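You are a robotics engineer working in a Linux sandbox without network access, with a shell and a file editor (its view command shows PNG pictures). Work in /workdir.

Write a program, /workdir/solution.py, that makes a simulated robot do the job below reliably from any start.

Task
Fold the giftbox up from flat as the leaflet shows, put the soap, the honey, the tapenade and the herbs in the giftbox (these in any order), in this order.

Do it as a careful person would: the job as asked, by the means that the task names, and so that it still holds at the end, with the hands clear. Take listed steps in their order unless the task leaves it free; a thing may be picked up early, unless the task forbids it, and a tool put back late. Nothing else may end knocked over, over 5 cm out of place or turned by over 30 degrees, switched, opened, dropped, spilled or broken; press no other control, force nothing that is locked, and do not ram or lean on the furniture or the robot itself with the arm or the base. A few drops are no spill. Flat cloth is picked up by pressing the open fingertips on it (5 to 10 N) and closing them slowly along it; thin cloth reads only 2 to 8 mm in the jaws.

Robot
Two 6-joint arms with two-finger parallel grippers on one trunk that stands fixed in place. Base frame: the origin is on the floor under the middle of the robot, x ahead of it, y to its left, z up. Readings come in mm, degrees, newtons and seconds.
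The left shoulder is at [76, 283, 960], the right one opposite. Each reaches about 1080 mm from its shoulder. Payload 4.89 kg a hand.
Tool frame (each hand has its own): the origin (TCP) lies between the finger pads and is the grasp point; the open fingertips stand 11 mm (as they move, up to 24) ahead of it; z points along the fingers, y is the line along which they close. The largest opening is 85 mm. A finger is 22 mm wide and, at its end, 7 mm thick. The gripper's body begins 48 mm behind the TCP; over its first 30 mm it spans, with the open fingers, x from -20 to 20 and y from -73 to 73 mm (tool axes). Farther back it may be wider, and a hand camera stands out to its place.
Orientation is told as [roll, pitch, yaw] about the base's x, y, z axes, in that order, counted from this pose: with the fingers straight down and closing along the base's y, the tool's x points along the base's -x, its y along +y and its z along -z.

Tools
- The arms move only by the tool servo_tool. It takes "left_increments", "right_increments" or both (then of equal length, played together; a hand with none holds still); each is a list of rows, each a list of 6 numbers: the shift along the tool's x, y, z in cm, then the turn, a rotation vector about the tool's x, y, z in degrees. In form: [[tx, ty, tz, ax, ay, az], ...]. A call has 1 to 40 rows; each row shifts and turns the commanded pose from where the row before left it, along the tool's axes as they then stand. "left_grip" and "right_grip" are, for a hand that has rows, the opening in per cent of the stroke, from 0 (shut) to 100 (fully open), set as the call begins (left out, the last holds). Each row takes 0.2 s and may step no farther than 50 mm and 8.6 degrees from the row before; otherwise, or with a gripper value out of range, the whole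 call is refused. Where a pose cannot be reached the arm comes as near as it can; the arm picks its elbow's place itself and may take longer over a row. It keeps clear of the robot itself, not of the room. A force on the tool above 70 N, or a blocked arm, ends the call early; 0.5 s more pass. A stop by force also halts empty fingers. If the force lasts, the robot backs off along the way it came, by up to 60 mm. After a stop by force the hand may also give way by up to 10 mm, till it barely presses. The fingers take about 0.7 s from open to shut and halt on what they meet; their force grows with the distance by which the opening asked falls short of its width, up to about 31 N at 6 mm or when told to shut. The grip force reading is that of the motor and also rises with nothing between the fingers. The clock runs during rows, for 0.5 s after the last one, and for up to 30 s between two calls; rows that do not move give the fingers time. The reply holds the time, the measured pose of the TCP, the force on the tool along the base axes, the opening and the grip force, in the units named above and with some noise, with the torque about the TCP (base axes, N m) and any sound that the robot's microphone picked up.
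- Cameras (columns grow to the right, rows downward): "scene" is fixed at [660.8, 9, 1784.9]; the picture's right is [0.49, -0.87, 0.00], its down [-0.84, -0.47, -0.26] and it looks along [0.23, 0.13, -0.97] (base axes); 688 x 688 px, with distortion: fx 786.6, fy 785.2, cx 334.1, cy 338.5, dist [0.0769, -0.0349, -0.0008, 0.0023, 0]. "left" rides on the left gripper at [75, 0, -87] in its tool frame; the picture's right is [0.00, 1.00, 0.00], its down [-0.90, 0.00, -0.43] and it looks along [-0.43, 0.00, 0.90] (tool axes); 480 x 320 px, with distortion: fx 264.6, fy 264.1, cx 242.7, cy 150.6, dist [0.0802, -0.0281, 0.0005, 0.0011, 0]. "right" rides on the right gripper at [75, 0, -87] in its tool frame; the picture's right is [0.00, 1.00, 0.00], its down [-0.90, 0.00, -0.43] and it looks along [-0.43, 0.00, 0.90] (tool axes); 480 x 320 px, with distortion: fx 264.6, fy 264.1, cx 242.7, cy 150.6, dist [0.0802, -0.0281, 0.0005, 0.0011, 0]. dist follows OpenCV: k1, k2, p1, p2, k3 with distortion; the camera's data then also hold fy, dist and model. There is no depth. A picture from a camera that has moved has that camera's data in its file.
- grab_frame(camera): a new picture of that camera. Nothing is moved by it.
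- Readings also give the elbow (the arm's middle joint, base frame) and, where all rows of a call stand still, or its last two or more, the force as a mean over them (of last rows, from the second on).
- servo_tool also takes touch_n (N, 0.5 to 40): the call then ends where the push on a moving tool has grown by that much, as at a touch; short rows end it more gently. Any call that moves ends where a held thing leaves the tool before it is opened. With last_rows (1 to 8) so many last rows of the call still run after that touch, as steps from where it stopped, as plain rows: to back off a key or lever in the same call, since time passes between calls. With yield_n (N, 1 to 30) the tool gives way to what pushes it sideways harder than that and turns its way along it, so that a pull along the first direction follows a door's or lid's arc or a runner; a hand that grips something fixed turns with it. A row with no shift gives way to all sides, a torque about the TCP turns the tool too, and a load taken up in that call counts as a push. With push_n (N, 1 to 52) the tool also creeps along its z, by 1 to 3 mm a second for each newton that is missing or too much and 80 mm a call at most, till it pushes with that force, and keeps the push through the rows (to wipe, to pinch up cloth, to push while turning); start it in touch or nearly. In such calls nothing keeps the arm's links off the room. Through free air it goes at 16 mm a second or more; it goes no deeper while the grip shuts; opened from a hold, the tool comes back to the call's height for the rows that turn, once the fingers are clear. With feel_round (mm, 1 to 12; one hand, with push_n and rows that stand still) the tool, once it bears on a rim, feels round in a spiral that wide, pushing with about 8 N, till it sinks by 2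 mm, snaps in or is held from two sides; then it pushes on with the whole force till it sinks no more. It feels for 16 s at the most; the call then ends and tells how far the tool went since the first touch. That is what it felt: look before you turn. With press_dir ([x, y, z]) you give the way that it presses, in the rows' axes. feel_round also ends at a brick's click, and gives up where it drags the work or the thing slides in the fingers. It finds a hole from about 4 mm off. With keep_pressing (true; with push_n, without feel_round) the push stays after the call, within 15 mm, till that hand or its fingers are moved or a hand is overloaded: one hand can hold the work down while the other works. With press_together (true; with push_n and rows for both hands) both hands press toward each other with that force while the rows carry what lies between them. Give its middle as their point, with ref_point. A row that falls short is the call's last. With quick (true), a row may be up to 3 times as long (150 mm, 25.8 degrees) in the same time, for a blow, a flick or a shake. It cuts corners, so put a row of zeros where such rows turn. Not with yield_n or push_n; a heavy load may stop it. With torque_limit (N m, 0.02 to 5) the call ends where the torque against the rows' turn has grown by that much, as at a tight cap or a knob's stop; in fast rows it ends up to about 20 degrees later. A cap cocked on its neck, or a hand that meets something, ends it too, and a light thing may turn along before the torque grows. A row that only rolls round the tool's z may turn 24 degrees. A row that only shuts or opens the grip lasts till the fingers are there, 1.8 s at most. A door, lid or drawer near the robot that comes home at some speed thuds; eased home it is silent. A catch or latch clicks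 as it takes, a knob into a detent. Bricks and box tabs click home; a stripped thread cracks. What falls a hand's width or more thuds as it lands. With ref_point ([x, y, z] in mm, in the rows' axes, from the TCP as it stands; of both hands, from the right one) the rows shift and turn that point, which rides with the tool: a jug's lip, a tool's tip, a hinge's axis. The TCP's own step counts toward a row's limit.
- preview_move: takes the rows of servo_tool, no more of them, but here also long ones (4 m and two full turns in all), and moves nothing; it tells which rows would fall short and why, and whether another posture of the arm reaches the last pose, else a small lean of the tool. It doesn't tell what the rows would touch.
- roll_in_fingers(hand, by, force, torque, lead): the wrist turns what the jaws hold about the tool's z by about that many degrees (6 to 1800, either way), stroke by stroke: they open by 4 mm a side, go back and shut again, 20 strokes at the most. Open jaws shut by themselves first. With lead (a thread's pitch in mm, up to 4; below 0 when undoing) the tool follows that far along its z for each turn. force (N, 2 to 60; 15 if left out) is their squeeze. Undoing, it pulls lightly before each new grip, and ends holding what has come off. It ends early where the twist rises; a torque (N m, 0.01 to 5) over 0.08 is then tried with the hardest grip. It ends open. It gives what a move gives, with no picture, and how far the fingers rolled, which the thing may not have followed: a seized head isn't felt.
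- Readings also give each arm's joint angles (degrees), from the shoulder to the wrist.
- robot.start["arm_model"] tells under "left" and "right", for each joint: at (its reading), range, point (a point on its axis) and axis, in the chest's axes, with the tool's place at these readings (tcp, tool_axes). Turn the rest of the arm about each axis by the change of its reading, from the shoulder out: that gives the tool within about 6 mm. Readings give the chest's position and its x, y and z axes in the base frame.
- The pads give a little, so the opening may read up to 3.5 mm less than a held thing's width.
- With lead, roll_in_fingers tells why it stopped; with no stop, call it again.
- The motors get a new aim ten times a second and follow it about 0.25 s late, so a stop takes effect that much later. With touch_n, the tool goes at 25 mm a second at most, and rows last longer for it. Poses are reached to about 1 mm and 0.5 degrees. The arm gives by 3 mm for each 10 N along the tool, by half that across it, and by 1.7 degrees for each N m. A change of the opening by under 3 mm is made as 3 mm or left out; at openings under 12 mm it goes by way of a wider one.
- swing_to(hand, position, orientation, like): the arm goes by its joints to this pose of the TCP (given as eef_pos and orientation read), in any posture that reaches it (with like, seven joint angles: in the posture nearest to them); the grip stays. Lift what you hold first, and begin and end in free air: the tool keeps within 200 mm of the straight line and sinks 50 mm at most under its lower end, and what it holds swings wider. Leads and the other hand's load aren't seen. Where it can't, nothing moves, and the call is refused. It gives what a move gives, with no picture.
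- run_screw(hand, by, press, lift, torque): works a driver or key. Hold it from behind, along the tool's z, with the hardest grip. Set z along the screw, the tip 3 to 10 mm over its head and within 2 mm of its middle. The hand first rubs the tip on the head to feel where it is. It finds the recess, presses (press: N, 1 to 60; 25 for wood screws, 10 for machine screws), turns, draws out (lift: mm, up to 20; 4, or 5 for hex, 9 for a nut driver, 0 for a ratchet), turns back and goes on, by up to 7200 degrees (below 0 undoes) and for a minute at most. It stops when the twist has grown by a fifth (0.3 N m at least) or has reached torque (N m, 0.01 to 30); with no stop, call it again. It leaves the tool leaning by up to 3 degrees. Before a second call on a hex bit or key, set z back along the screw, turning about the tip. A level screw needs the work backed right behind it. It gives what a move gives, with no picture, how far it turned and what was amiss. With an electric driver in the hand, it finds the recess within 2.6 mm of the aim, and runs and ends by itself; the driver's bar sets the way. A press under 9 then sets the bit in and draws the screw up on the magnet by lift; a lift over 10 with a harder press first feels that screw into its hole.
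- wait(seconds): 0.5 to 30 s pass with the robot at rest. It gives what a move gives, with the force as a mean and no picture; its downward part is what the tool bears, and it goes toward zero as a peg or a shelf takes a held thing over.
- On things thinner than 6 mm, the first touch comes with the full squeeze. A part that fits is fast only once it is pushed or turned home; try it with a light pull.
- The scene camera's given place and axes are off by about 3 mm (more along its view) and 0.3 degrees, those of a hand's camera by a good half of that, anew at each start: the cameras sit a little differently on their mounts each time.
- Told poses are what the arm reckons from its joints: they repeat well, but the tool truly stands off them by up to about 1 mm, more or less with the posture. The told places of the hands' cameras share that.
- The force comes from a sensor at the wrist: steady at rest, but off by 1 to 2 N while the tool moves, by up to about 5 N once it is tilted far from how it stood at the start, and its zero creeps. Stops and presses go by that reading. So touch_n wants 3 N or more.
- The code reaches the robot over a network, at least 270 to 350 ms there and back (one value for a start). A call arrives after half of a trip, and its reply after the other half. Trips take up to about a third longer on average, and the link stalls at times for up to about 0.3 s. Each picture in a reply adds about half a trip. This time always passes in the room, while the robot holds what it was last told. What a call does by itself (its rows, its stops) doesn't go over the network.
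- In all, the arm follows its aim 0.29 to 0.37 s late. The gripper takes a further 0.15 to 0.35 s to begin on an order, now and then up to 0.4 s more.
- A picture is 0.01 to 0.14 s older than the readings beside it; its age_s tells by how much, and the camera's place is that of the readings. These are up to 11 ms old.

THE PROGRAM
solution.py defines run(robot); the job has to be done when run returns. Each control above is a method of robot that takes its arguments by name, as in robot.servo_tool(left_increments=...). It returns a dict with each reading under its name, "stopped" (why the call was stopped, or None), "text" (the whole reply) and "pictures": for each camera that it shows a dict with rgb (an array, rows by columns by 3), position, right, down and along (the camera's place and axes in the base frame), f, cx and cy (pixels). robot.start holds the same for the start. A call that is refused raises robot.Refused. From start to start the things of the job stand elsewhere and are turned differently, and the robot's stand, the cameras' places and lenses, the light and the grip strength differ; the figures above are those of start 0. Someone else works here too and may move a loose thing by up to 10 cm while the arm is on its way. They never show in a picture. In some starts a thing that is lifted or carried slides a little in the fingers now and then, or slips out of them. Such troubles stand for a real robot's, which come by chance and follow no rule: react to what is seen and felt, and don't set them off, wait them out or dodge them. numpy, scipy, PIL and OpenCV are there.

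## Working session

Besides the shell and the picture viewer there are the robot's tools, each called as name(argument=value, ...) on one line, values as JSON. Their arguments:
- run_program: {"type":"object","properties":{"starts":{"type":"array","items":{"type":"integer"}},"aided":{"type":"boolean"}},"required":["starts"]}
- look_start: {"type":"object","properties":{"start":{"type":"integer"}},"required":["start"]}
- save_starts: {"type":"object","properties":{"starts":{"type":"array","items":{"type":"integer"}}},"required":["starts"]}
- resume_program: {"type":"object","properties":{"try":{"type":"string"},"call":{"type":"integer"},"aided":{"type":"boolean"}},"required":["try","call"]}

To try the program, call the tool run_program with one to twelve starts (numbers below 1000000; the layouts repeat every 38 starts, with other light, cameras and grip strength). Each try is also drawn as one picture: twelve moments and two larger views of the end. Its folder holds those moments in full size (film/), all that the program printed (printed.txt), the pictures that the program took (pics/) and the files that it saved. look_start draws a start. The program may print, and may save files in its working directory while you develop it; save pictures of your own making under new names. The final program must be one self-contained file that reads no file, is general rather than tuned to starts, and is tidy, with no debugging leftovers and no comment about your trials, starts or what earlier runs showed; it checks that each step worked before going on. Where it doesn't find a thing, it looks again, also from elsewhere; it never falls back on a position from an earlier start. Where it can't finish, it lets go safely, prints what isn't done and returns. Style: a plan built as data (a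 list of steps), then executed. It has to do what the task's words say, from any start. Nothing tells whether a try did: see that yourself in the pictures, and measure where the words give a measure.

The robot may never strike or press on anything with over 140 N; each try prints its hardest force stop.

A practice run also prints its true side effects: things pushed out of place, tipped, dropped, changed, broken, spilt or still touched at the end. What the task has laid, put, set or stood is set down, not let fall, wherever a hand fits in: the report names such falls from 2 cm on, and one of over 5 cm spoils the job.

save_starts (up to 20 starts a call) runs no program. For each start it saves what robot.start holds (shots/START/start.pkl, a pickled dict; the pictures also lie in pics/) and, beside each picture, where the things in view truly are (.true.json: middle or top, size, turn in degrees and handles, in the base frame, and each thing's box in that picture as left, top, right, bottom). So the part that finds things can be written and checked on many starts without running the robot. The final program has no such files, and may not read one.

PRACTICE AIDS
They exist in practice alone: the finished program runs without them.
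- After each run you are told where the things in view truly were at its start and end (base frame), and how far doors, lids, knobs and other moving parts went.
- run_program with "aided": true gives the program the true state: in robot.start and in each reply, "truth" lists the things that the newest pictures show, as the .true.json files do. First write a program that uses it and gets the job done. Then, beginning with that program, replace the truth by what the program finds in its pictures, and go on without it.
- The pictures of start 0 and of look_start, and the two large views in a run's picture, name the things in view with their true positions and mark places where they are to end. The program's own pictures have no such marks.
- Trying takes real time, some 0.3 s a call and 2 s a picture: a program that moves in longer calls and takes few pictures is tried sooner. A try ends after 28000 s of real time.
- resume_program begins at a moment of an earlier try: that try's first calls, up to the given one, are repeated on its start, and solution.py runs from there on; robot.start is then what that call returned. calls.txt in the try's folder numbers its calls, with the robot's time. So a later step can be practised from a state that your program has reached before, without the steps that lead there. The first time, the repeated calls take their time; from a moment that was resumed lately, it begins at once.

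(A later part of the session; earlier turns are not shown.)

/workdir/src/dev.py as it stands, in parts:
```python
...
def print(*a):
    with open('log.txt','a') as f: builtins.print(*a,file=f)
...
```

```bash
sed -n 960,1410p /workdir/solution.py
```

```text
def raise_end(job, end):
    """Lift the end flap by the side that overhangs the table, and crease it upright."""
    slide(job, job.bench, 10)
    pin_for_end(job, end)
    frame, lean, tip = job.frame, rot(Y, -62) @ rot(Z, -end * 90), (-11, end * 7, 12)

    def at(angle, out=0.0, lift=0.0):
        x = np.interp(angle, [20, 40], [-57, -51]) - out
        return frame.pose((x, end * (HALF_LENGTH + 70 * cos(angle) + 1), 70 * sin(angle) + lift), lean, tip)

    job.arms.move(end, [at(0, 40, 90), at(0, 25, -10)], grip=0)
    job.arms.move(end, [at(0, 0, -10)], step=5, touch=6)
    job.arms.move(end, [at(angle) for angle in np.linspace(0, 85, 10)], rest=2)
    job.arms.move(end, [*map(at, np.linspace(85, 30, 5)), at(30, 35), at(30, 35, 100)])
    job.box.update(end_state(end, RAISED))
    park(job, end)
    job.arms.shift(-end, 130 * Z)
    survey(job, -end, open_states(end, 0))
    expect(job.box["outer", end] > 34, "the end wall did not come up")


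def pin_by_ears(job, end):
    """Press one end's ears down on the base. That stands both long walls upright and holds the box."""
    frame, lean = job.frame, rot(Z, -end * 90)

    def at(y, z, opening):
        return frame.pose((0, end * y, z), lean, tip_at(opening))

    park(job, -end)
    job.arms.move(end, [at(91, 130, 52), at(91, 50, 52)], grip=52, rest=1)
    for y, z, opening in ((91, 44, 44), (88, 39, 35), (79, 33, 26)):
        job.arms.move(end, [at(y, z, opening)], grip=opening, step=2, rest=1)
        expect(job.arms.force(end)[2] < 20, "something is in the way")
    for z in range(24, 8, -3):
        job.arms.move(end, [at(78, z, 24)], grip=24, step=2, rest=1)
        if job.arms.force(end)[2] > 13:
            break
    expect(job.arms.force(end)[2] > 9, "the fingers missed the ears")
    job.box.update(dict.fromkeys(LONG_WALLS, 90.0))
    check_pinned(job, -end, LONG_WALLS)
    expect(min(job.box[wall] for wall in LONG_WALLS) > 85, "a long wall still leans out")


def roll_end(job, end):
    """Roll the inner wall over the ears and squeeze it upright, so that its tabs drop in the slots.

    Tells the bend that the flap keeps if it springs open again.
    """
    frame, arms, bend = job.frame, job.arms, job.box["top", end] + job.box["inner", end]

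    def polar(angle, radius):
        return radius * vec(0, end * cos(angle), sin(angle))

    def from_crease(spot, lean, tip):
        return frame.pose(end * (HALF_LENGTH + 1) * Y + spot, rot(X, -end * lean), tip)

    def push(*spots):
        """The back of the inner finger lies so far up the inner wall, with the outer wall at that angle."""
        return 40, 45, [from_crease(polar(angle, WALL_HEIGHT) + polar(angle + bend, far),
                                    np.clip(90 - angle - bend, 0, 45), tip_at(40) - end * 27 * Y)
                        for angle, far in spots]

    def scoop(opening, lean, *spots):
        """The tip of the outer finger lies against the outer wall, at (angle, radius) spots."""
        return opening, 30, [from_crease(polar(*spot), lean, tip_at(opening) + end * opening / 2 * Y)
                             for spot in spots]

    def tuck(opening, step, *spots):
        """The pad of the inner finger goes through (y, z) spots, while the outer one backs the wall."""
        return opening, step, [frame.pose((0, end * (y + opening / 2), z), tip=tip_at(opening)) for y, z in spots]

    def play(strokes, most):
        """Tells whether the card gave way to every stroke under so many newtons."""
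        for opening, step, poses in strokes:
            for way in (poses, *[poses[-1:]] * 4):
                if arms.move(end, way, grip=opening, step=step, rest=2) == "there":
                    break
            if arms.force(end)[2] > most:
                return False
        return True

    if bend < 70:
        over = [push((50 - bend / 2, 126), (25 - bend / 3, 71), (31, 36)),
                push(*((angle, 36) for angle in range(36, 91, 6))),
                tuck(40, 5, *((98 + 33 * cos(angle), 45.6 + 33 * sin(angle))
                              for angle in np.arange(105 + bend, 181, 15)))]
    else:
        over = [scoop(80, 55, (45, 130), (16, 60), *((angle, 37) for angle in range(16, 51, 8))),
                scoop(56, 48, *((angle, 34) for angle in range(54, 85, 6))),
                *(scoop(opening, lean, (86, 34)) for opening, lean in ((47, 32), (40, 16)))]
    rolled = play([*over, tuck(40, 4, (64, 36))], 10)
    for _ in range(3 if rolled else 0):
        play([tuck(29, 4, (65, 31)), tuck(21, 4, (72, 25), (74, 13)), tuck(18, 3, (76, 6)),
              tuck(12, 3, (81, 6)), tuck(0, 3, (88.6, 5))], 30)
        if arms.opening(end) < 8:
            # Clamped, the tabs ride too high: they sink in while a loose grip keeps them over the slots.
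            pad = end * frame.local(arms.pose(end)[0])[1] - 3.8
            play([tuck(9, 1, (pad, 5)), tuck(12, 0.3, (pad, 5))], 30)
            break
    arms.grip(end, 80)
    return 95 if rolled else max(bend, 45)


def close_end(job, end):
    """Roll one end wall in, and see that it stays so."""
    slide(job, job.bench, 28)
    if job.box["outer", end] < 32:
        raise_end(job, end)
    if is_locked(job.box, -end):
        pin_for_end(job, end)
    else:
        pin_by_ears(job, -end)
    job.arms.clicks = 0
    bend = roll_end(job, end)
    job.box.update({**end_state(end, LOCKED), **dict.fromkeys(LONG_WALLS, 88.0)})
    park(job, end)
    job.arms.shift(-end, 130 * Z)
    survey(job, -end, open_states(end, 0, bend))
    expect(is_locked(job.box, end), "the end wall sprang open again")


def press_tabs(job, end):
    """Press down on the rolled end wall, a little harder each time, until both of its tabs have clicked."""
    frame, arms, side = job.frame, job.arms, -end
    for across_box in (0, 25, -20):
        if arms.clicks >= 2:
            break
        top = vec(across_box, end * EAR_CREASE, WALL_HEIGHT)
        park(job, end)
        arms.move(side, [frame.pose(top + height * Z) for height in (70, 12)], grip=0)
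        expect(arms.shift(side, -20 * Z, step=2, touch=4) == "touch", "the finger missed the end wall")
        for _ in range(8):
            if arms.clicks < 2 and arms.force(side)[2] < 40:
                arms.shift(side, 3 * PRESS, rest=2)
        arms.move(side, [frame.pose(top + 70 * Z)])
    expect(arms.clicks >= 2, "the tabs did not click home")


def slide_back(job):
    """Put the box well on the table again, square to its edge."""
    slide(job, Frame(job.bench.point(60 * X), job.bench.yaw), 15)


# ---------------------------------------------------------------- packing

ARM_AXIS = vec(60, 420)              # the left arm swings about a vertical through this point
WRIST_REACH = 897.0                  # and brings its wrist this far from there
HAND_LENGTH = 242.0                  # from the wrist to the TCP
MOST_TILT = 48                       # leant farther back, a gripping arm comes too near the table
CARRY_HEIGHT = 72.0                  # of a good's foot over the table
SPARE_SPOTS = [(x, y) for x in (-32, 32) for y in (40, 0, -40)]   # in the box, if a good's own is taken
CLEAR_MATCH = 0.83                   # a good that matches the picture this well is surely there


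@dataclass(frozen=True)
class Hold:
    """How a good sits in a hand."""
    good: Good
    source: Frame
    side: int
    tilt: float
    height: float                    # of the finger pads over the good's foot
    length: float
    width: float                     # between the fingers
    play: float = 24.0               # the jaws come down so much wider open

    def pose(self, foot, lift=0.0):
        """The TCP pose that holds the good so far over a place."""
        return foot.pose((self.height + lift) * Z, rot(Y, -self.tilt), tip_at(self.width) - 12 * Z)


def reach_tilt(side, place, yaw=0.0):
    """How far the hand, so turned, has to lean back to reach a place."""
    for tilt in range(MOST_TILT):
        wrist = place[:2] - HAND_LENGTH * sin(tilt) * vec(cos(yaw), sin(yaw))
        if np.linalg.norm(wrist - ARM_AXIS * (1, side)) < WRIST_REACH:
            return tilt
    return MOST_TILT


def holds_on(good, lie, side):
    """The ways in which a hand may hold a good, the handiest first."""
    holds = []
    for offset in (0, 90) if lie["tip"] or good.section is BAR else (0, 35, -35, 75, -75):
        foot = Frame(frame_of(lie).origin, (lie["yaw"] + offset + 90) % 180 - 90)
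        length, width, tall = np.ptp(foot.local(solids(good, lie)), axis=(0, 1))
        tilt = reach_tilt(side, foot.origin, foot.yaw)
        holds.append(Hold(good, foot, side, tilt, max(tall - 16, 19), length, width))
    holds.sort(key=lambda hold: (hold.length > HALF_WIDTH, hold.tilt + abs(hold.source.yaw) / 10))
    return [hold for hold in holds if hold.tilt < MOST_TILT] or holds[:1]


def clear_of_walls(hold, box):
    """The hold, narrowed and shifted until no wall of the box stands between or under the jaws, or None."""
    if hold.source.origin[2] + hold.height - box["z"] > WALL_HEIGHT + 18:
        return hold
    gap = wall_gap(box, hold.source.origin)
    play = hold.play if gap > 55 else 14.0
    for shift in sorted(product(range(-6, 7, 3), range(-20, 21), [0]), key=np.linalg.norm):
        source = Frame(hold.source.point(shift), hold.source.yaw)
        jaws = source.grid((-11, 11), np.linspace(-1, 1, 15) * ((hold.width + play) / 2 + 7))
        if np.min(wall_gap(box, jaws) * np.sign(gap)) > 4.5:
            return replace(hold, source=source, play=play)
    return None


def spot_good(job, good):
    """Look over the table, from one place after another. Tells the good's likeliest lie outside the box."""
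    def pictures():
        if good in job.lifted:
            park(job, RIGHT)
            yield view(job, LEFT, job.frame, 380, reach_tilt(LEFT, job.frame.origin + 170 * X) - 6)
        for ahead, tilt in ((300, 22), (110, 5)):
            for side in (LEFT, RIGHT) if good in (SOAP, HONEY) else (RIGHT, LEFT):
                park(job, -side)
                yield view(job, side, Frame(job.bench.point((ahead, side * 170, 0)), 0), 380, tilt)
        yield from overviews(job)

    best = {"match": 0.0}
    for picture in pictures():
        best = max(best, search_good(picture, good, job.bench, job.box), key=lambda lie: lie["match"])
        if best["match"] > CLEAR_MATCH:
            break
    return best


def watch_box(job, side):
    """Look at the box from one side, clear of the other hand. Tells whether it is where it was."""
    before = job.frame
    lean = rot(Y, -reach_tilt(side, before.origin)) @ rot(X, -side * 25)
    job.arms.move(side, [Frame(before.origin, 0).pose((-40, side * 270, 220), lean)], grip=WIDE_OPEN, rest=1)
    picture = job.arms.look(HAND[side])
    box = fit_box([picture], job.box, LOOSE)
    if edge_evidence([picture], box).mean() > 0.6 and off_by(frame_of(box), before, 50) < 9:
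        return True
    box = fit_box([picture], search_box(picture, box, 130, np.arange(-36, 37, 3), [box["z"]], 3), LOOSE)
    expect(edge_evidence([picture], box).mean() > 0.6, "the giftbox is not where it was")
    job.box = box
    return False


def measure(job, good, lie, side):
    """See from close by how a good lies. A fallen one may hide its lid, so it is also seen from above."""
    middle = frame_of(lie).point(25 * Z)
    tilt = min(0.7 * reach_tilt(side, middle) + 7, 35)
    pictures = [view(job, side, Frame(middle + side * aside * Y, 0), 230, tilt + more)
                for aside, more in ((30, 0), (-50, 22))]
    lie = fit_good(pictures, good, lie, job.box)
    if good in job.lifted or lie["tip"] or lie["match"] < CLEAR_MATCH:
        pictures.append(view(job, side, Frame(middle, 0), 250, tilt, roll=side * 130))
        job.arms.move(side, [view_pose(Frame(middle, 0), 230, tilt, roll=0)])
        lie = fit_good(pictures, good, lie, job.box)
    highest = 58 if good in job.lifted else 20     # a dropped good may lie on another
    expect(lie["match"] > (0.5 if lie["tip"] else 0.72) and -8 < lie["z"] - job.box["z"] < highest,
           f"lost sight of the {good.name}")
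    return lie


def take(job, good, lie):
    """Lift a good, by the first grip for which the fingers find room."""
    arms, nearer = job.arms, nearer_hand(lie)
    side = min((nearer, -nearer), key=lambda each: holds_on(good, lie, each)[0].tilt)
    park(job, -side)
    lie = measure(job, good, lie, side)
    for hold in filter(None, (clear_of_walls(each, job.box) for each in holds_on(good, lie, side))):
        place, axes = hold.pose(hold.source)
        over = (place - 55 * axes[:, 2], axes)
        arms.move(side, [over], grip=WIDE_OPEN, rest=1)
        now = climb(matcher([arms.look(HAND[side])], good, lie, job.box), lie, SLIDES)
        expect(now["match"] > 0.6 * lie["match"] and off_by(frame_of(now), frame_of(lie)) < 9,
               f"the {good.name} moved")
        arms.grip(side, hold.width + hold.play)
        arms.move(side, [(place, axes)], step=5, touch=6)
        short = (place - arms.aim[side][0]) @ axes[:, 2]
        if short < hold.height - 9:
            arms.grip(side, 0)
            expect(abs(arms.opening(side) - hold.width) < 6, f"the fingers missed the {good.name}")
            job.hold = replace(hold, height=hold.height + short * cos(hold.tilt))
            job.lifted.add(good)
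            carry(job, job.hold.pose(hold.source, job.box["z"] + CARRY_HEIGHT - lie["z"]))
            return
        arms.move(side, [over])
    raise Trouble(f"the fingers find no room beside the {good.name}")


def carry(job, *poses, step=30.0, touch=None):
    hold = job.hold
    end = job.arms.move(hold.side, poses, step=step, touch=touch)
    if end == "slip" or job.arms.opening(hold.side) < hold.width - 10:
        job.hold = None
        raise Trouble(f"the {hold.good.name} slipped out")
    return end


def set_down(job, foot):
    """Lower the held good until it stands. Tells whether that is as deep as it should be."""
    hold = job.hold
    touched = carry(job, hold.pose(foot, -10), step=4, touch=4) == "touch"
    return touched and job.arms.pose(hold.side)[0][2] < hold.pose(foot, 20)[0][2]


def let_go(job):
    hold, job.hold = job.hold, None
    job.arms.grip(hold.side, hold.width + 8)
    job.arms.shift(hold.side, 90 * Z, step=20)


def put_back(job):
    source = job.hold.source
    carry(job, job.hold.pose(source, job.box["z"] + CARRY_HEIGHT - source.origin[2]))
    set_down(job, source)
    let_go(job)


def bring_over(job, spot):
    """Carry the held good over a spot in the box, and see that the box is still there."""
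    room = vec(HALF_WIDTH - 6 - job.hold.length / 2, EAR_CREASE - 20 - job.hold.width / 2)
    for _ in range(3):
        foot = Frame(job.frame.point((*np.clip(spot, -room, room), CARD)), job.frame.yaw)
        carry(job, job.hold.pose(foot, CARRY_HEIGHT))
        if watch_box(job, -job.hold.side):
            return foot
    raise Trouble("the giftbox does not stay in its place")


def put_in(job):
    """Set the held good down in the box, at the first spot where it reaches the bottom."""
    hold = job.hold
    for spot in (hold.good.spot, *SPARE_SPOTS):
        foot = bring_over(job, spot)
        if set_down(job, foot):
            job.placed.add(hold.good)
            let_go(job)
            return
        carry(job, hold.pose(foot, CARRY_HEIGHT))
    put_back(job)
    raise Trouble(f"the {hold.good.name} did not go down into the giftbox")


def is_inside(job, good, side):
    park(job, -side)
    survey(job, side)
    lean = reach_tilt(side, job.frame.origin + 120 * X)
    pictures = (view(job, side, job.frame, 300, lean + tilt) for tilt in (-10, 2))
    enough = 0.33 if good is HONEY else 0.18   # the honey has nearly the card's colour
    return any(shows_inside(picture, good, job.box) > enough for picture in pictures)


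def pack(job, good):
    """Put a good in the box. One that fell is taken up again, even from inside the box, and set in its place."""
    if not job.hold:
        lie = spot_good(job, good)
        if good in job.lifted and lie["match"] < CLEAR_MATCH and is_inside(job, good, LEFT):
            if good in job.placed:
                return
            lie = search_good(job.arms.look(HAND[LEFT]), good, job.bench, job.box, inside=True)
        expect(lie["match"] > 0.35, f"the {good.name} cannot be found")
        take(job, good, lie)
    side = job.hold.side
    put_in(job)
    expect(is_inside(job, good, side), f"the {good.name} cannot be seen in the giftbox")


# ---------------------------------------------------------------- the plan

TRIES = 6


def back_off(job):
    """Take the hands clear, a pressing one last. A held good stays held, just above the others."""
    arms = job.arms
    for side in sorted(HAND, key=lambda each: arms.force(each)[2]):
        if job.hold and job.hold.side == side:
            place, axes = arms.aim[side]
            height = max(place[2], job.hold.pose(job.frame, CARRY_HEIGHT)[0][2])
            carry(job, (vec(*place[:2], height), axes))
        else:
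            if arms.grips[side] == 0 and arms.opening(side) > 0.8:
                arms.grip(side, max(arms.opening(side) + 10, 44))
            park(job, side)


def stand_clear(job):
    back_off(job)
    if job.hold:
        put_back(job)
        back_off(job)


@dataclass(frozen=True)
class Step:
    name: str
    action: object
    arguments: tuple = ()
    needed_later: bool = True


STAND_CLEAR = Step("take the hands clear", stand_clear)
PLAN = [
    Step("find the flat giftbox", find_blank),
    Step("find the table's edge", find_bench),
    Step("slide the giftbox to the edge", slide_to_edge),
    Step("calibrate the left camera", calibrate, (LEFT,)),
    Step("calibrate the right camera", calibrate, (RIGHT,)),
    Step("fold the first long wall up", fold_near_wall),
    Step("turn the giftbox round", turn_round),
    Step("fold the second long wall up", fold_near_wall),
    Step("fold the left ears in", fold_ears, (LEFT,)),
    Step("fold the right ears in", fold_ears, (RIGHT,)),
    Step("raise the right end wall", raise_end, (RIGHT,)),
    Step("raise the left end wall", raise_end, (LEFT,)),
    Step("roll the left end wall over its ears", close_end, (LEFT,)),
    Step("press the left tabs home", press_tabs, (LEFT,), needed_later=False),
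    Step("roll the right end wall over its ears", close_end, (RIGHT,)),
    Step("press the right tabs home", press_tabs, (RIGHT,), needed_later=False),
    Step("slide the giftbox back from the edge", slide_back),
    *(Step(f"put the {good.name} in the giftbox", pack, (good,), needed_later=False) for good in GOODS),
]


def attempt(job, step):
    """Carry a step out, starting it afresh after trouble. Tells whether it worked."""
    for tried in range(TRIES):
        try:
            if tried:
                back_off(job)
                if job.bench and not job.hold:
                    survey(job, nearer_hand(job.box))
            step.action(job, *step.arguments)
            return True
        except (Trouble, job.arms.robot.Refused) as trouble:
            print(f"Trouble when trying to {step.name}: {trouble}.")
    return False


def run(robot):
    job, undone = Job(robot), []
    for step in PLAN:
        if any(earlier.needed_later for earlier in undone):
            undone.append(step)
        elif not attempt(job, step):
            undone.append(step)
            attempt(job, STAND_CLEAR)
    if not attempt(job, STAND_CLEAR):
        undone.append(STAND_CLEAR)
    print("Not done: " + "; ".join(step.name for step in undone) + "." if undone else "The job is done.")
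```

run_program(starts=[4048,4088,4128,4171,4213,4219])

```text
start 4048: the program ran to its end; ended at 720 s after 328 calls; force stops 0; side effects: none; picture: runs/072_start4048/film.png
truly, at the start (base frame, mm): giftbox middle [796.0, 147.0, 766.0], turned 74.0 degrees; soap middle [993.0, 208.0, 786.0], turned -76.0 degrees; giftbox inside top [792.0, 148.0, 767.0], turned 74.0 degrees; honey middle [995.0, 318.0, 796.0], turned -91.0 degrees; tapenade middle [961.0, -81.0, 796.0], turned -106.0 degrees; herbs middle [991.0, 25.0, 798.0], turned -106.0 degrees; giftbox right back ear middle [749.0, 280.0, 766.0], turned to 0.0 degrees (shut 90.0, open 0.0); giftbox right inner wall middle [840.0, 303.0, 766.0], turned to 0.0 degrees (shut 90.0, open 0.0); giftbox right wall top middle [833.0, 279.0, 766.0], turned to 0.0 degrees (shut 90.0, open 0.0); giftbox right outer wall middle [827.0, 256.0, 766.0], turned to 0.0 degrees (shut 90.0, open 0.0); giftbox back wall middle [716.0, 170.0, 766.0], turned to -0.0 degrees (shut 90.0, open 0.0); giftbox left back ear middle [686.0, 59.0, 766.0], turned to 0.0 degrees (shut 90.0, open 0.0); giftbox left inner wall middle [752.0, -8.0, 766.0], turned to 0.0 degrees (shut 90.0, open 0.0); giftbox left wall top middle [758.0, 15.0, 766.0], turned to 0.0 degrees (shut 90.0, open 0.0); giftbox left outer wall middle [765.0, 39.0, 766.0], turned to 0.0 degrees (shut 90.0, open 0.0); giftbox right front ear middle [906.0, 236.0, 766.0], turned to 0.0 degrees (shut 90.0, open 0.0)
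truly, at the end (base frame, mm): giftbox middle [741.0, 50.0, 766.0], turned -91.0 degrees; soap middle [768.0, 78.0, 780.0], turned -91.0 degrees; giftbox inside top [745.0, 50.0, 767.0], turned -91.0 degrees; honey middle [765.0, 6.0, 790.0], turned -92.0 degrees; tapenade middle [713.0, 6.0, 790.0], turned -106.0 degrees; herbs middle [714.0, 87.0, 792.0], turned -106.0 degrees; giftbox right wall top middle [740.0, -39.0, 810.0], turned to 89.5 degrees (shut 90.0, open 0.0); giftbox left front ear middle [708.0, 139.0, 786.0], turned to 89.5 degrees (shut 90.0, open 0.0); giftbox left wall top middle [742.0, 139.0, 810.0], turned to 88.4 degrees (shut 90.0, open 0.0); giftbox right outer wall middle [740.0, -41.0, 788.0], turned to 89.4 degrees (shut 90.0, open 0.0); giftbox left outer wall middle [742.0, 141.0, 788.0], turned to 89.4 degrees (shut 90.0, open 0.0); giftbox right inner wall middle [740.0, -36.0, 788.0], turned to 89.6 degrees (shut 90.0, open 0.0); giftbox left inner wall middle [742.0, 136.0, 788.0], turned to 90.7 degrees (shut 90.0, open 0.0); giftbox front wall middle [680.0, 51.0, 788.0], turned to 89.9 degrees (shut 90.0, open 0.0)
truly, parts that move: giftbox right back ear turns from 90 (shut) to 0 (open) degrees: 0 at the start, -9.1 to 158.2 on the way, 89.5 at the end; giftbox right inner wall turns from 90 (shut) to 0 (open) degrees: 0 at the start, 0 to 92.1 on the way, 89.6 at the end; giftbox right wall top turns from 90 (shut) to 0 (open) degrees: 0 at the start, 0 to 104 on the way, 89.5 at the end; giftbox right outer wall turns from 90 (shut) to 0 (open) degrees: 0 at the start, 0 to 90.6 on the way, 89.4 at the end; giftbox back wall turns from 90 (shut) to 0 (open) degrees: -0 at the start, -0 to 142.1 on the way, 89.4 at the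 end; giftbox left back ear turns from 90 (shut) to 0 (open) degrees: 0 at the start, -9.1 to 155.7 on the way, 89.5 at the end; giftbox left inner wall turns from 90 (shut) to 0 (open) degrees: 0 at the start, 0 to 104.1 on the way, 90.7 at the end; giftbox left wall top turns from 90 (shut) to 0 (open) degrees: 0 at the start, 0 to 103.6 on the way, 88.4 at the end
The job is done.

start 4088: the program ran to its end; ended at 726 s after 336 calls; force stops 0; side effects: none; picture: runs/072_start4088/film.png
truly, at the start (base frame, mm): giftbox middle [743.0, 169.0, 766.0], turned -83.0 degrees; soap middle [928.0, 208.0, 786.0], turned -70.0 degrees; giftbox inside top [747.0, 169.0, 767.0], turned -83.0 degrees; honey middle [919.0, 318.0, 796.0], turned -85.0 degrees; tapenade middle [903.0, -149.0, 796.0], turned -90.0 degrees; herbs middle [902.0, -39.0, 798.0], turned -90.0 degrees; giftbox left front ear middle [649.0, 273.0, 766.0], turned to 0.0 degrees (shut 90.0, open 0.0); giftbox left inner wall middle [724.0, 329.0, 766.0], turned to 0.0 degrees (shut 90.0, open 0.0); giftbox left wall top middle [727.0, 305.0, 766.0], turned to 0.0 degrees (shut 90.0, open 0.0); giftbox left outer wall middle [730.0, 281.0, 766.0], turned to 0.0 degrees (shut 90.0, open 0.0); giftbox front wall middle [661.0, 159.0, 766.0], turned to 0.0 degrees (shut 90.0, open 0.0); giftbox left back ear middle [811.0, 292.0, 766.0], turned to 0.0 degrees (shut 90.0, open 0.0); giftbox right inner wall middle [762.0, 8.0, 766.0], turned to 0.0 degrees (shut 90.0, open 0.0); giftbox right front ear middle [676.0, 45.0, 766.0], turned to 0.0 degrees (shut 90.0, open 0.0); giftbox right wall top middle [759.0, 32.0, 766.0], turned to 0.0 degrees (shut 90.0, open 0.0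); gift tray middle [903.0, -89.0, 771.0], turned -90.0 degrees
truly, at the end (base frame, mm): giftbox middle [688.0, 51.0, 766.0], turned 90.0 degrees; soap middle [714.0, 79.0, 780.0], turned -90.0 degrees; giftbox inside top [684.0, 51.0, 767.0], turned 90.0 degrees; honey middle [713.0, 7.0, 790.0], turned -86.0 degrees; tapenade middle [661.0, 5.0, 790.0], turned -90.0 degrees; herbs middle [661.0, 87.0, 792.0], turned -91.0 degrees; giftbox right wall top middle [689.0, 140.0, 810.0], turned to 88.5 degrees (shut 90.0, open 0.0); giftbox left wall top middle [688.0, -38.0, 810.0], turned to 89.5 degrees (shut 90.0, open 0.0); giftbox right outer wall middle [689.0, 142.0, 788.0], turned to 89.4 degrees (shut 90.0, open 0.0); giftbox left outer wall middle [688.0, -40.0, 788.0], turned to 89.4 degrees (shut 90.0, open 0.0); giftbox left inner wall middle [688.0, -35.0, 788.0], turned to 89.5 degrees (shut 90.0, open 0.0); giftbox back wall middle [627.0, 52.0, 788.0], turned to 90.0 degrees (shut 90.0, open 0.0); gift tray middle [924.0, 258.0, 771.0], turned -85.0 degrees; giftbox front wall middle [749.0, 51.0, 788.0], turned to 89.9 degrees (shut 90.0, open 0.0)
truly, parts that move: giftbox left front ear turns from 90 (shut) to 0 (open) degrees: 0 at the start, -10.2 to 156.9 on the way, 89.5 at the end; giftbox left inner wall turns from 90 (shut) to 0 (open) degrees: 0 at the start, 0 to 92.2 on the way, 89.5 at the end; giftbox left wall top turns from 90 (shut) to 0 (open) degrees: 0 at the start, 0 to 103.2 on the way, 89.5 at the end; giftbox left outer wall turns from 90 (shut) to 0 (open) degrees: 0 at the start, 0 to 90.6 on the way, 89.4 at the end; giftbox front wall turns from 90 (shut) to 0 (open) degrees: 0 at the start, 0 to 142.7 on the way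, 89.9 at the end; giftbox left back ear turns from 90 (shut) to 0 (open) degrees: 0 at the start, -11.3 to 160.4 on the way, 89.5 at the end; giftbox right inner wall turns from 90 (shut) to 0 (open) degrees: 0 at the start, 0 to 106.4 on the way, 90.6 at the end; giftbox right front ear turns from 90 (shut) to 0 (open) degrees: 0 at the start, -10.2 to 155.2 on the way, 89.5 at the end
The job is done.

start 4128: the program ran to its end; ended at 728 s after 331 calls; force stops 0; side effects: none; picture: runs/072_start4128/film.png
truly, at the start (base frame, mm): giftbox middle [752.0, 115.0, 766.0], turned 104.0 degrees; soap middle [935.0, 192.0, 786.0], turned 110.0 degrees; giftbox inside top [748.0, 114.0, 767.0], turned 104.0 degrees; honey middle [944.0, 82.0, 796.0], turned 95.0 degrees; tapenade middle [927.0, -192.0, 796.0], turned -85.0 degrees; herbs middle [917.0, -82.0, 798.0], turned -85.0 degrees; giftbox right inner wall middle [714.0, 272.0, 766.0], turned to 0.0 degrees (shut 90.0, open 0.0); giftbox right back ear middle [645.0, 208.0, 766.0], turned to 0.0 degrees (shut 90.0, open 0.0); giftbox right wall top middle [719.0, 249.0, 766.0], turned to 0.0 degrees (shut 90.0, open 0.0); giftbox right outer wall middle [725.0, 225.0, 766.0], turned to 0.0 degrees (shut 90.0, open 0.0); giftbox left back ear middle [699.0, -16.0, 766.0], turned to 0.0 degrees (shut 90.0, open 0.0); giftbox right front ear middle [804.0, 246.0, 766.0], turned to 0.0 degrees (shut 90.0, open 0.0); giftbox back wall middle [671.0, 96.0, 766.0], turned to -0.0 degrees (shut 90.0, open 0.0); giftbox left inner wall middle [789.0, -41.0, 766.0], turned to 0.0 degrees (shut 90.0, open 0.0); giftbox left wall top middle [784.0, -18.0, 766.0], turned to 0.0 degrees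 (shut 90.0, open 0.0); giftbox left outer wall middle [778.0, 5.0, 766.0], turned to 0.0 degrees (shut 90.0, open 0.0)
truly, at the end (base frame, mm): giftbox middle [687.0, 45.0, 766.0], turned -90.0 degrees; soap middle [712.0, 73.0, 780.0], turned 89.0 degrees; giftbox inside top [691.0, 45.0, 767.0], turned -90.0 degrees; honey middle [712.0, 2.0, 790.0], turned 95.0 degrees; tapenade middle [659.0, 0.0, 790.0], turned -85.0 degrees; herbs middle [658.0, 80.0, 792.0], turned -85.0 degrees; giftbox right wall top middle [686.0, -43.0, 810.0], turned to 89.1 degrees (shut 90.0, open 0.0); giftbox left wall top middle [688.0, 134.0, 810.0], turned to 88.5 degrees (shut 90.0, open 0.0); giftbox right outer wall middle [686.0, -46.0, 788.0], turned to 89.4 degrees (shut 90.0, open 0.0); giftbox right inner wall middle [686.0, -40.0, 788.0], turned to 89.9 degrees (shut 90.0, open 0.0); giftbox left outer wall middle [688.0, 137.0, 788.0], turned to 89.4 degrees (shut 90.0, open 0.0); giftbox left inner wall middle [688.0, 131.0, 788.0], turned to 90.6 degrees (shut 90.0, open 0.0); giftbox front wall middle [626.0, 46.0, 788.0], turned to 90.4 degrees (shut 90.0, open 0.0); giftbox back wall middle [748.0, 45.0, 788.0], turned to 89.7 degrees (shut 90.0, open 0.0); gift tray middle [922.0, -132.0, 771.0], turned -85.0 degrees
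truly, parts that move: giftbox right inner wall turns from 90 (shut) to 0 (open) degrees: 0 at the start, 0 to 92.9 on the way, 89.9 at the end; giftbox right back ear turns from 90 (shut) to 0 (open) degrees: 0 at the start, -10.6 to 156.1 on the way, 89.5 at the end; giftbox right wall top turns from 90 (shut) to 0 (open) degrees: 0 at the start, 0 to 104.2 on the way, 89.1 at the end; giftbox right outer wall turns from 90 (shut) to 0 (open) degrees: 0 at the start, 0 to 90.6 on the way, 89.4 at the end; giftbox left back ear turns from 90 (shut) to 0 (open) degrees: 0 at the start, -10.6 to 154.9 on the way, 89.5 at the end; giftbox right front ear turns from 90 (shut) to 0 (open) degrees: 0 at the start, -11.9 to 162.6 on the way, 89.5 at the end; giftbox back wall turns from 90 (shut) to 0 (open) degrees: -0 at the start, -0 to 142.9 on the way, 89.7 at the end; giftbox left inner wall turns from 90 (shut) to 0 (open) degrees: 0 at the start, 0 to 103.9 on the way, 90.6 at the end
The job is done.

start 4171: the program ran to its end; ended at 710 s after 319 calls; force stops 0; side effects: none; picture: runs/072_start4171/film.png
truly, at the start (base frame, mm): giftbox middle [804.0, 48.0, 766.0], turned 103.0 degrees; soap middle [992.0, 170.0, 786.0], turned -78.0 degrees; giftbox inside top [800.0, 48.0, 767.0], turned 103.0 degrees; honey middle [997.0, 280.0, 796.0], turned -93.0 degrees; tapenade middle [986.0, -192.0, 796.0], turned -91.0 degrees; herbs middle [988.0, -82.0, 798.0], turned -91.0 degrees; giftbox right inner wall middle [769.0, 206.0, 766.0], turned to 0.0 degrees (shut 90.0, open 0.0); giftbox right wall top middle [774.0, 182.0, 766.0], turned to 0.0 degrees (shut 90.0, open 0.0); giftbox right back ear middle [699.0, 142.0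, 766.0], turned to 0.0 degrees (shut 90.0, open 0.0); giftbox left back ear middle [750.0, -82.0, 766.0], turned to 0.0 degrees (shut 90.0, open 0.0); giftbox right outer wall middle [779.0, 159.0, 766.0], turned to 0.0 degrees (shut 90.0, open 0.0); giftbox left inner wall middle [840.0, -109.0, 766.0], turned to 0.0 degrees (shut 90.0, open 0.0); giftbox right front ear middle [858.0, 179.0, 766.0], turned to 0.0 degrees (shut 90.0, open 0.0); giftbox left wall top middle [835.0, -85.0, 766.0], turned to 0.0 degrees (shut 90.0, open 0.0); giftbox left outer wall middle [829.0, -62.0, 766.0], turned to 0.0 degrees (shut 90.0, open 0.0); giftbox back wall middle [723.0, 30.0, 766.0], turned to -0.0 degrees (shut 90.0, open 0.0)
truly, at the end (base frame, mm): giftbox middle [741.0, 48.0, 766.0], turned -91.0 degrees; soap middle [769.0, 75.0, 780.0], turned -91.0 degrees; giftbox inside top [745.0, 48.0, 767.0], turned -91.0 degrees; honey middle [765.0, 3.0, 790.0], turned -94.0 degrees; tapenade middle [711.0, 4.0, 790.0], turned -92.0 degrees; herbs middle [713.0, 83.0, 792.0], turned -93.0 degrees; giftbox right wall top middle [739.0, -40.0, 810.0], turned to 88.1 degrees (shut 90.0, open 0.0); giftbox left wall top middle [742.0, 137.0, 810.0], turned to 88.5 degrees (shut 90.0, open 0.0); giftbox right outer wall middle [739.0, -43.0, 788.0], turned to 89.4 degrees (shut 90.0, open 0.0); giftbox left outer wall middle [742.0, 139.0, 788.0], turned to 89.4 degrees (shut 90.0, open 0.0); giftbox right inner wall middle [739.0, -37.0, 788.0], turned to 90.9 degrees (shut 90.0, open 0.0); giftbox left inner wall middle [742.0, 134.0, 788.0], turned to 90.6 degrees (shut 90.0, open 0.0); giftbox front wall middle [680.0, 49.0, 788.0], turned to 90.2 degrees (shut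 90.0, open 0.0)
truly, parts that move: giftbox right inner wall turns from 90 (shut) to 0 (open) degrees: 0 at the start, 0 to 94.9 on the way, 90.9 at the end; giftbox right wall top turns from 90 (shut) to 0 (open) degrees: 0 at the start, 0 to 103.7 on the way, 88.1 at the end; giftbox right back ear turns from 90 (shut) to 0 (open) degrees: 0 at the start, -14 to 158.2 on the way, 89.5 at the end; giftbox left back ear turns from 90 (shut) to 0 (open) degrees: 0 at the start, -14 to 158.2 on the way, 89.5 at the end; giftbox right outer wall turns from 90 (shut) to 0 (open) degrees: 0 at the start, 0 to 90.5 on the way, 89.4 at the end; giftbox left inner wall turns from 90 (shut) to 0 (open) degrees: 0 at the start, 0 to 106.6 on the way, 90.6 at the end; giftbox right front ear turns from 90 (shut) to 0 (open) degrees: 0 at the start, -14.1 to 160.3 on the way, 89.5 at the end; giftbox left wall top turns from 90 (shut) to 0 (open) degrees: 0 at the start, 0 to 103.1 on the way, 88.5 at the end
The job is done.

start 4213: the program ran to its end; ended at 804 s after 367 calls; force stops 0; side effects: none; picture: runs/072_start4213/film.png
truly, at the start (base frame, mm): giftbox middle [817.0, 176.0, 766.0], turned -83.0 degrees; soap middle [993.0, 208.0, 786.0], turned -71.0 degrees; giftbox inside top [821.0, 177.0, 767.0], turned -83.0 degrees; honey middle [986.0, 318.0, 796.0], turned -86.0 degrees; tapenade middle [907.0, -197.0, 796.0], turned 174.0 degrees; herbs middle [1017.0, -209.0, 798.0], turned 174.0 degrees; giftbox left front ear middle [721.0, 280.0, 766.0], turned to 0.0 degrees (shut 90.0, open 0.0); giftbox front wall middle [734.0, 166.0, 766.0], turned to 0.0 degrees (shut 90.0, open 0.0); giftbox left wall top middle [799.0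, 312.0, 766.0], turned to 0.0 degrees (shut 90.0, open 0.0); giftbox left inner wall middle [796.0, 336.0, 766.0], turned to 0.0 degrees (shut 90.0, open 0.0); giftbox left outer wall middle [802.0, 288.0, 766.0], turned to 0.0 degrees (shut 90.0, open 0.0); giftbox right front ear middle [750.0, 52.0, 766.0], turned to 0.0 degrees (shut 90.0, open 0.0)
truly, at the end (base frame, mm): giftbox middle [739.0, 49.0, 766.0], turned 89.0 degrees; soap middle [764.0, 77.0, 780.0], turned -91.0 degrees; giftbox inside top [735.0, 49.0, 767.0], turned 89.0 degrees; honey middle [763.0, 5.0, 790.0], turned -87.0 degrees; tapenade middle [708.0, 6.0, 790.0], turned 173.0 degrees; herbs middle [710.0, 86.0, 792.0], turned 172.0 degrees; giftbox left wall top middle [737.0, -40.0, 810.0], turned to 88.7 degrees (shut 90.0, open 0.0); giftbox right wall top middle [740.0, 138.0, 810.0], turned to 89.2 degrees (shut 90.0, open 0.0); giftbox left outer wall middle [737.0, -42.0, 788.0], turned to 89.4 degrees (shut 90.0, open 0.0); giftbox right outer wall middle [740.0, 140.0, 788.0], turned to 89.4 degrees (shut 90.0, open 0.0); giftbox left inner wall middle [737.0, -37.0, 788.0], turned to 90.4 degrees (shut 90.0, open 0.0); giftbox back wall middle [678.0, 50.0, 788.0], turned to 90.3 degrees (shut 90.0, open 0.0)
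truly, parts that move: giftbox left front ear turns from 90 (shut) to 0 (open) degrees: 0 at the start, -9.4 to 157.3 on the way, 89.5 at the end; giftbox front wall turns from 90 (shut) to 0 (open) degrees: 0 at the start, 0 to 142.3 on the way, 89.8 at the end; giftbox left wall top turns from 90 (shut) to 0 (open) degrees: 0 at the start, 0 to 102.4 on the way, 88.7 at the end; giftbox left inner wall turns from 90 (shut) to 0 (open) degrees: 0 at the start, 0 to 107 on the way, 90.4 at the end; giftbox left outer wall turns from 90 (shut) to 0 (open) degrees: 0 at the start, 0 to 90.6 on the way, 89.4 at the end; giftbox right front ear turns from 90 (shut) to 0 (open) degrees: 0 at the start, -9.4 to 155.5 on the way, 89.5 at the end; giftbox right outer wall turns from 90 (shut) to 0 (open) degrees: 0 at the start, 0 to 90.1 on the way, 89.4 at the end; giftbox right wall top turns from 90 (shut) to 0 (open) degrees: 0 at the start, 0 to 103.4 on the way, 89.2 at the end
Trouble when trying to put the soap in the giftbox: the soap slipped out.
The job is done.

start 4219: the program ran to its end; ended at 801 s after 371 calls; force stops 0; side effects: none; picture: runs/072_start4219/film.png
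truly, at the start (base frame, mm): giftbox middle [786.0, 229.0, 766.0], turned 122.0 degrees; soap middle [993.0, 262.0, 786.0], turned -77.0 degrees; giftbox inside top [783.0, 227.0, 767.0], turned 122.0 degrees; honey middle [996.0, 372.0, 796.0], turned -92.0 degrees; tapenade middle [986.0, -92.0, 796.0], turned -91.0 degrees; herbs middle [988.0, 18.0, 798.0], turned -91.0 degrees; giftbox right inner wall middle [700.0, 366.0, 766.0], turned to 0.0 degrees (shut 90.0, open 0.0); giftbox right wall top middle [713.0, 345.0, 766.0], turned to 0.0 degrees (shut 90.0, open 0.0); giftbox right back ear middle [656.0, 283.0, 766.0], turned to 0.0 degrees (shut 90.0, open 0.0); giftbox right outer wall middle [726.0, 325.0, 766.0], turned to 0.0 degrees (shut 90.0, open 0.0); giftbox right front ear middle [794.0, 370.0, 766.0], turned to 0.0 degrees (shut 90.0, open 0.0); giftbox back wall middle [716.0, 185.0, 766.0], turned to -0.0 degrees (shut 90.0, open 0.0); giftbox front wall middle [856.0, 273.0, 766.0], turned to 0.0 degrees (shut 90.0, open 0.0); giftbox left back ear middle [778.0, 89.0, 766.0], turned to 0.0 degrees (shut 90.0, open 0.0); giftbox left outer wall middle [846.0, 134.0, 766.0], turned to 0.0 degrees (shut 90.0, open 0.0); giftbox left wall top middle [859.0, 113.0, 766.0], turned to 0.0 degrees (shut 90.0, open 0.0)
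truly, at the end (base frame, mm): giftbox middle [738.0, 49.0, 766.0], turned -91.0 degrees; soap middle [763.0, 77.0, 780.0], turned -91.0 degrees; giftbox inside top [742.0, 49.0, 767.0], turned -91.0 degrees; honey middle [760.0, 6.0, 790.0], turned -92.0 degrees; tapenade middle [709.0, 4.0, 790.0], turned -92.0 degrees; herbs middle [710.0, 85.0, 792.0], turned -93.0 degrees; giftbox right wall top middle [736.0, -40.0, 810.0], turned to 88.7 degrees (shut 90.0, open 0.0); giftbox left wall top middle [739.0, 137.0, 810.0], turned to 88.5 degrees (shut 90.0, open 0.0); giftbox right outer wall middle [736.0, -42.0, 788.0], turned to 89.4 degrees (shut 90.0, open 0.0); giftbox right inner wall middle [736.0, -37.0, 788.0], turned to 90.3 degrees (shut 90.0, open 0.0); giftbox left outer wall middle [739.0, 140.0, 788.0], turned to 89.4 degrees (shut 90.0, open 0.0); giftbox left inner wall middle [739.0, 135.0, 788.0], turned to 90.6 degrees (shut 90.0, open 0.0); giftbox front wall middle [677.0, 50.0, 788.0], turned to 90.2 degrees (shut 90.0, open 0.0)
truly, parts that move: giftbox right inner wall turns from 90 (shut) to 0 (open) degrees: 0 at the start, 0 to 107.6 on the way, 90.3 at the end; giftbox right wall top turns from 90 (shut) to 0 (open) degrees: 0 at the start, 0 to 103.7 on the way, 88.7 at the end; giftbox right back ear turns from 90 (shut) to 0 (open) degrees: 0 at the start, -11.9 to 156.6 on the way, 89.5 at the end; giftbox right outer wall turns from 90 (shut) to 0 (open) degrees: 0 at the start, 0 to 90.6 on the way, 89.4 at the end; giftbox right front ear turns from 90 (shut) to 0 (open) degrees: 0 at the start, -10.1 to 161.4 on the way, 89.5 at the end; giftbox back wall turns from 90 (shut) to 0 (open) degrees: -0 at the start, -0 to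 143.5 on the way, 90.2 at the end; giftbox front wall turns from 90 (shut) to 0 (open) degrees: 0 at the start, 0 to 142.7 on the way, 90.2 at the end; giftbox left back ear turns from 90 (shut) to 0 (open) degrees: 0 at the start, -11.9 to 156.1 on the way, 89.5 at the end
Trouble when trying to put the soap in the giftbox: the soap slipped out.
The job is done.
```

View /workdir/runs/072_start4213/film.png

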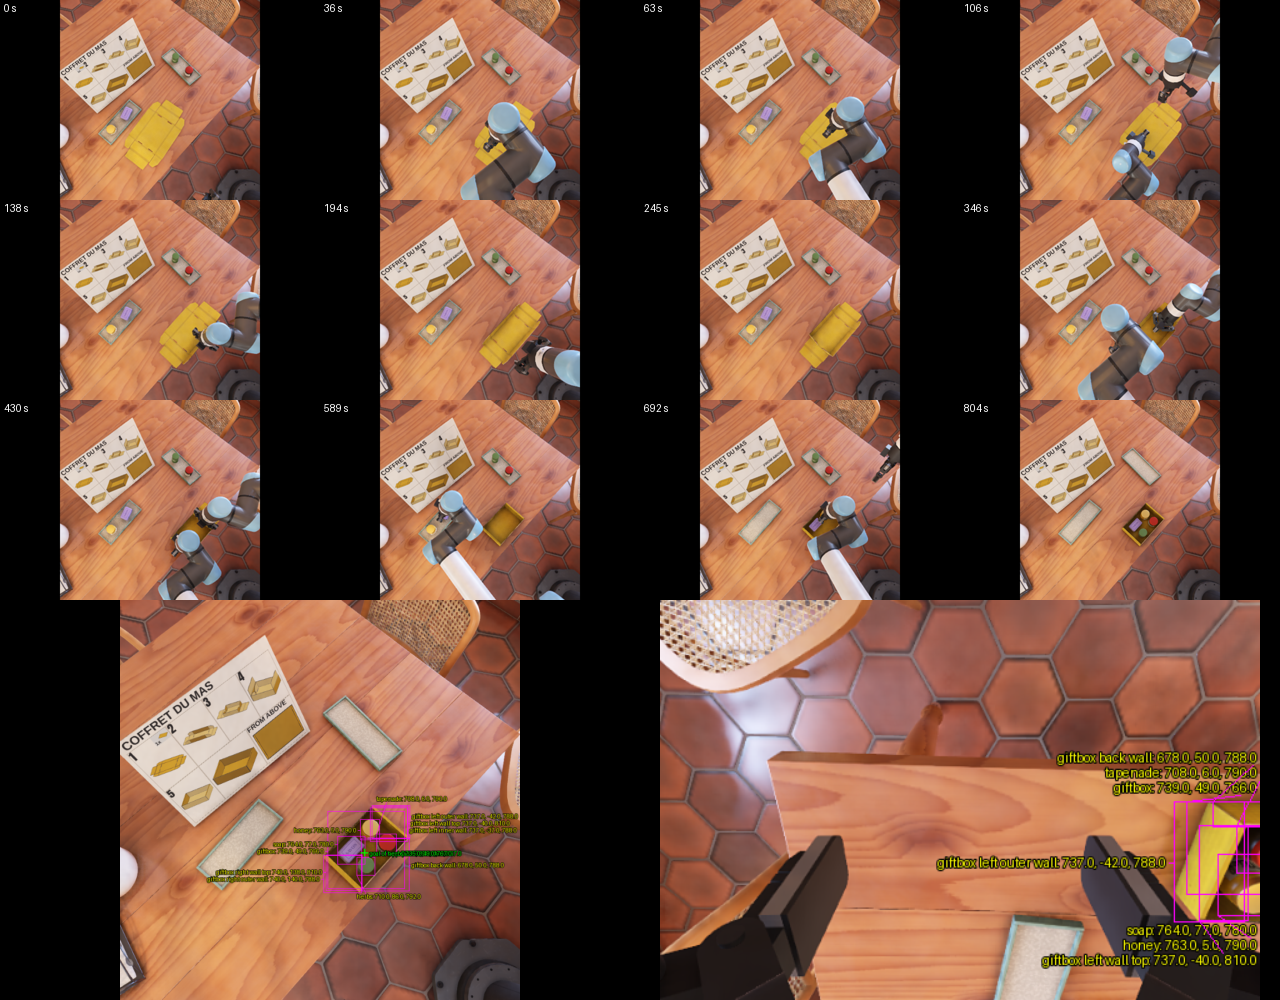

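```bash
cd /workdir; cp -r src my/src_bak_072; ls runs/072_start4213 runs/072_start4213/film; python3 -c "
used=[1140,1179,1218,1257,1296,1336,3807,3847,3887,3927,3968,4009,4048,4088,4128,4171,4213,4219]
print(sorted(set(u%38 for u in used)))
print([l for l in range(38) if l not in set(u%38 for u in used)])"; ls runs | grep -E "^044"; grep -n -i -E "left the tool|thud" runs/072_start4213/calls.txt runs/072_start4219/calls.txt | cut -c1-300
```

```text
runs/072_start4213:
calls.txt
film
film.png
pics
printed.txt
solution.py

runs/072_start4213/film:
00_0s.png
01_36s.png
02_63s.png
03_106s.png
04_138s.png
05_194s.png
06_245s.png
07_346s.png
08_430s.png
09_589s.png
10_692s.png
11_804s.png
[0, 1, 2, 3, 4, 6, 7, 9, 11, 13, 16, 19, 20, 22, 24, 29, 33]
[5, 8, 10, 12, 14, 15, 17, 18, 21, 23, 25, 26, 27, 28, 30, 31, 32, 34, 35, 36, 37]
044_start32
044_start34
044_start35
044_start36
044_start37
```

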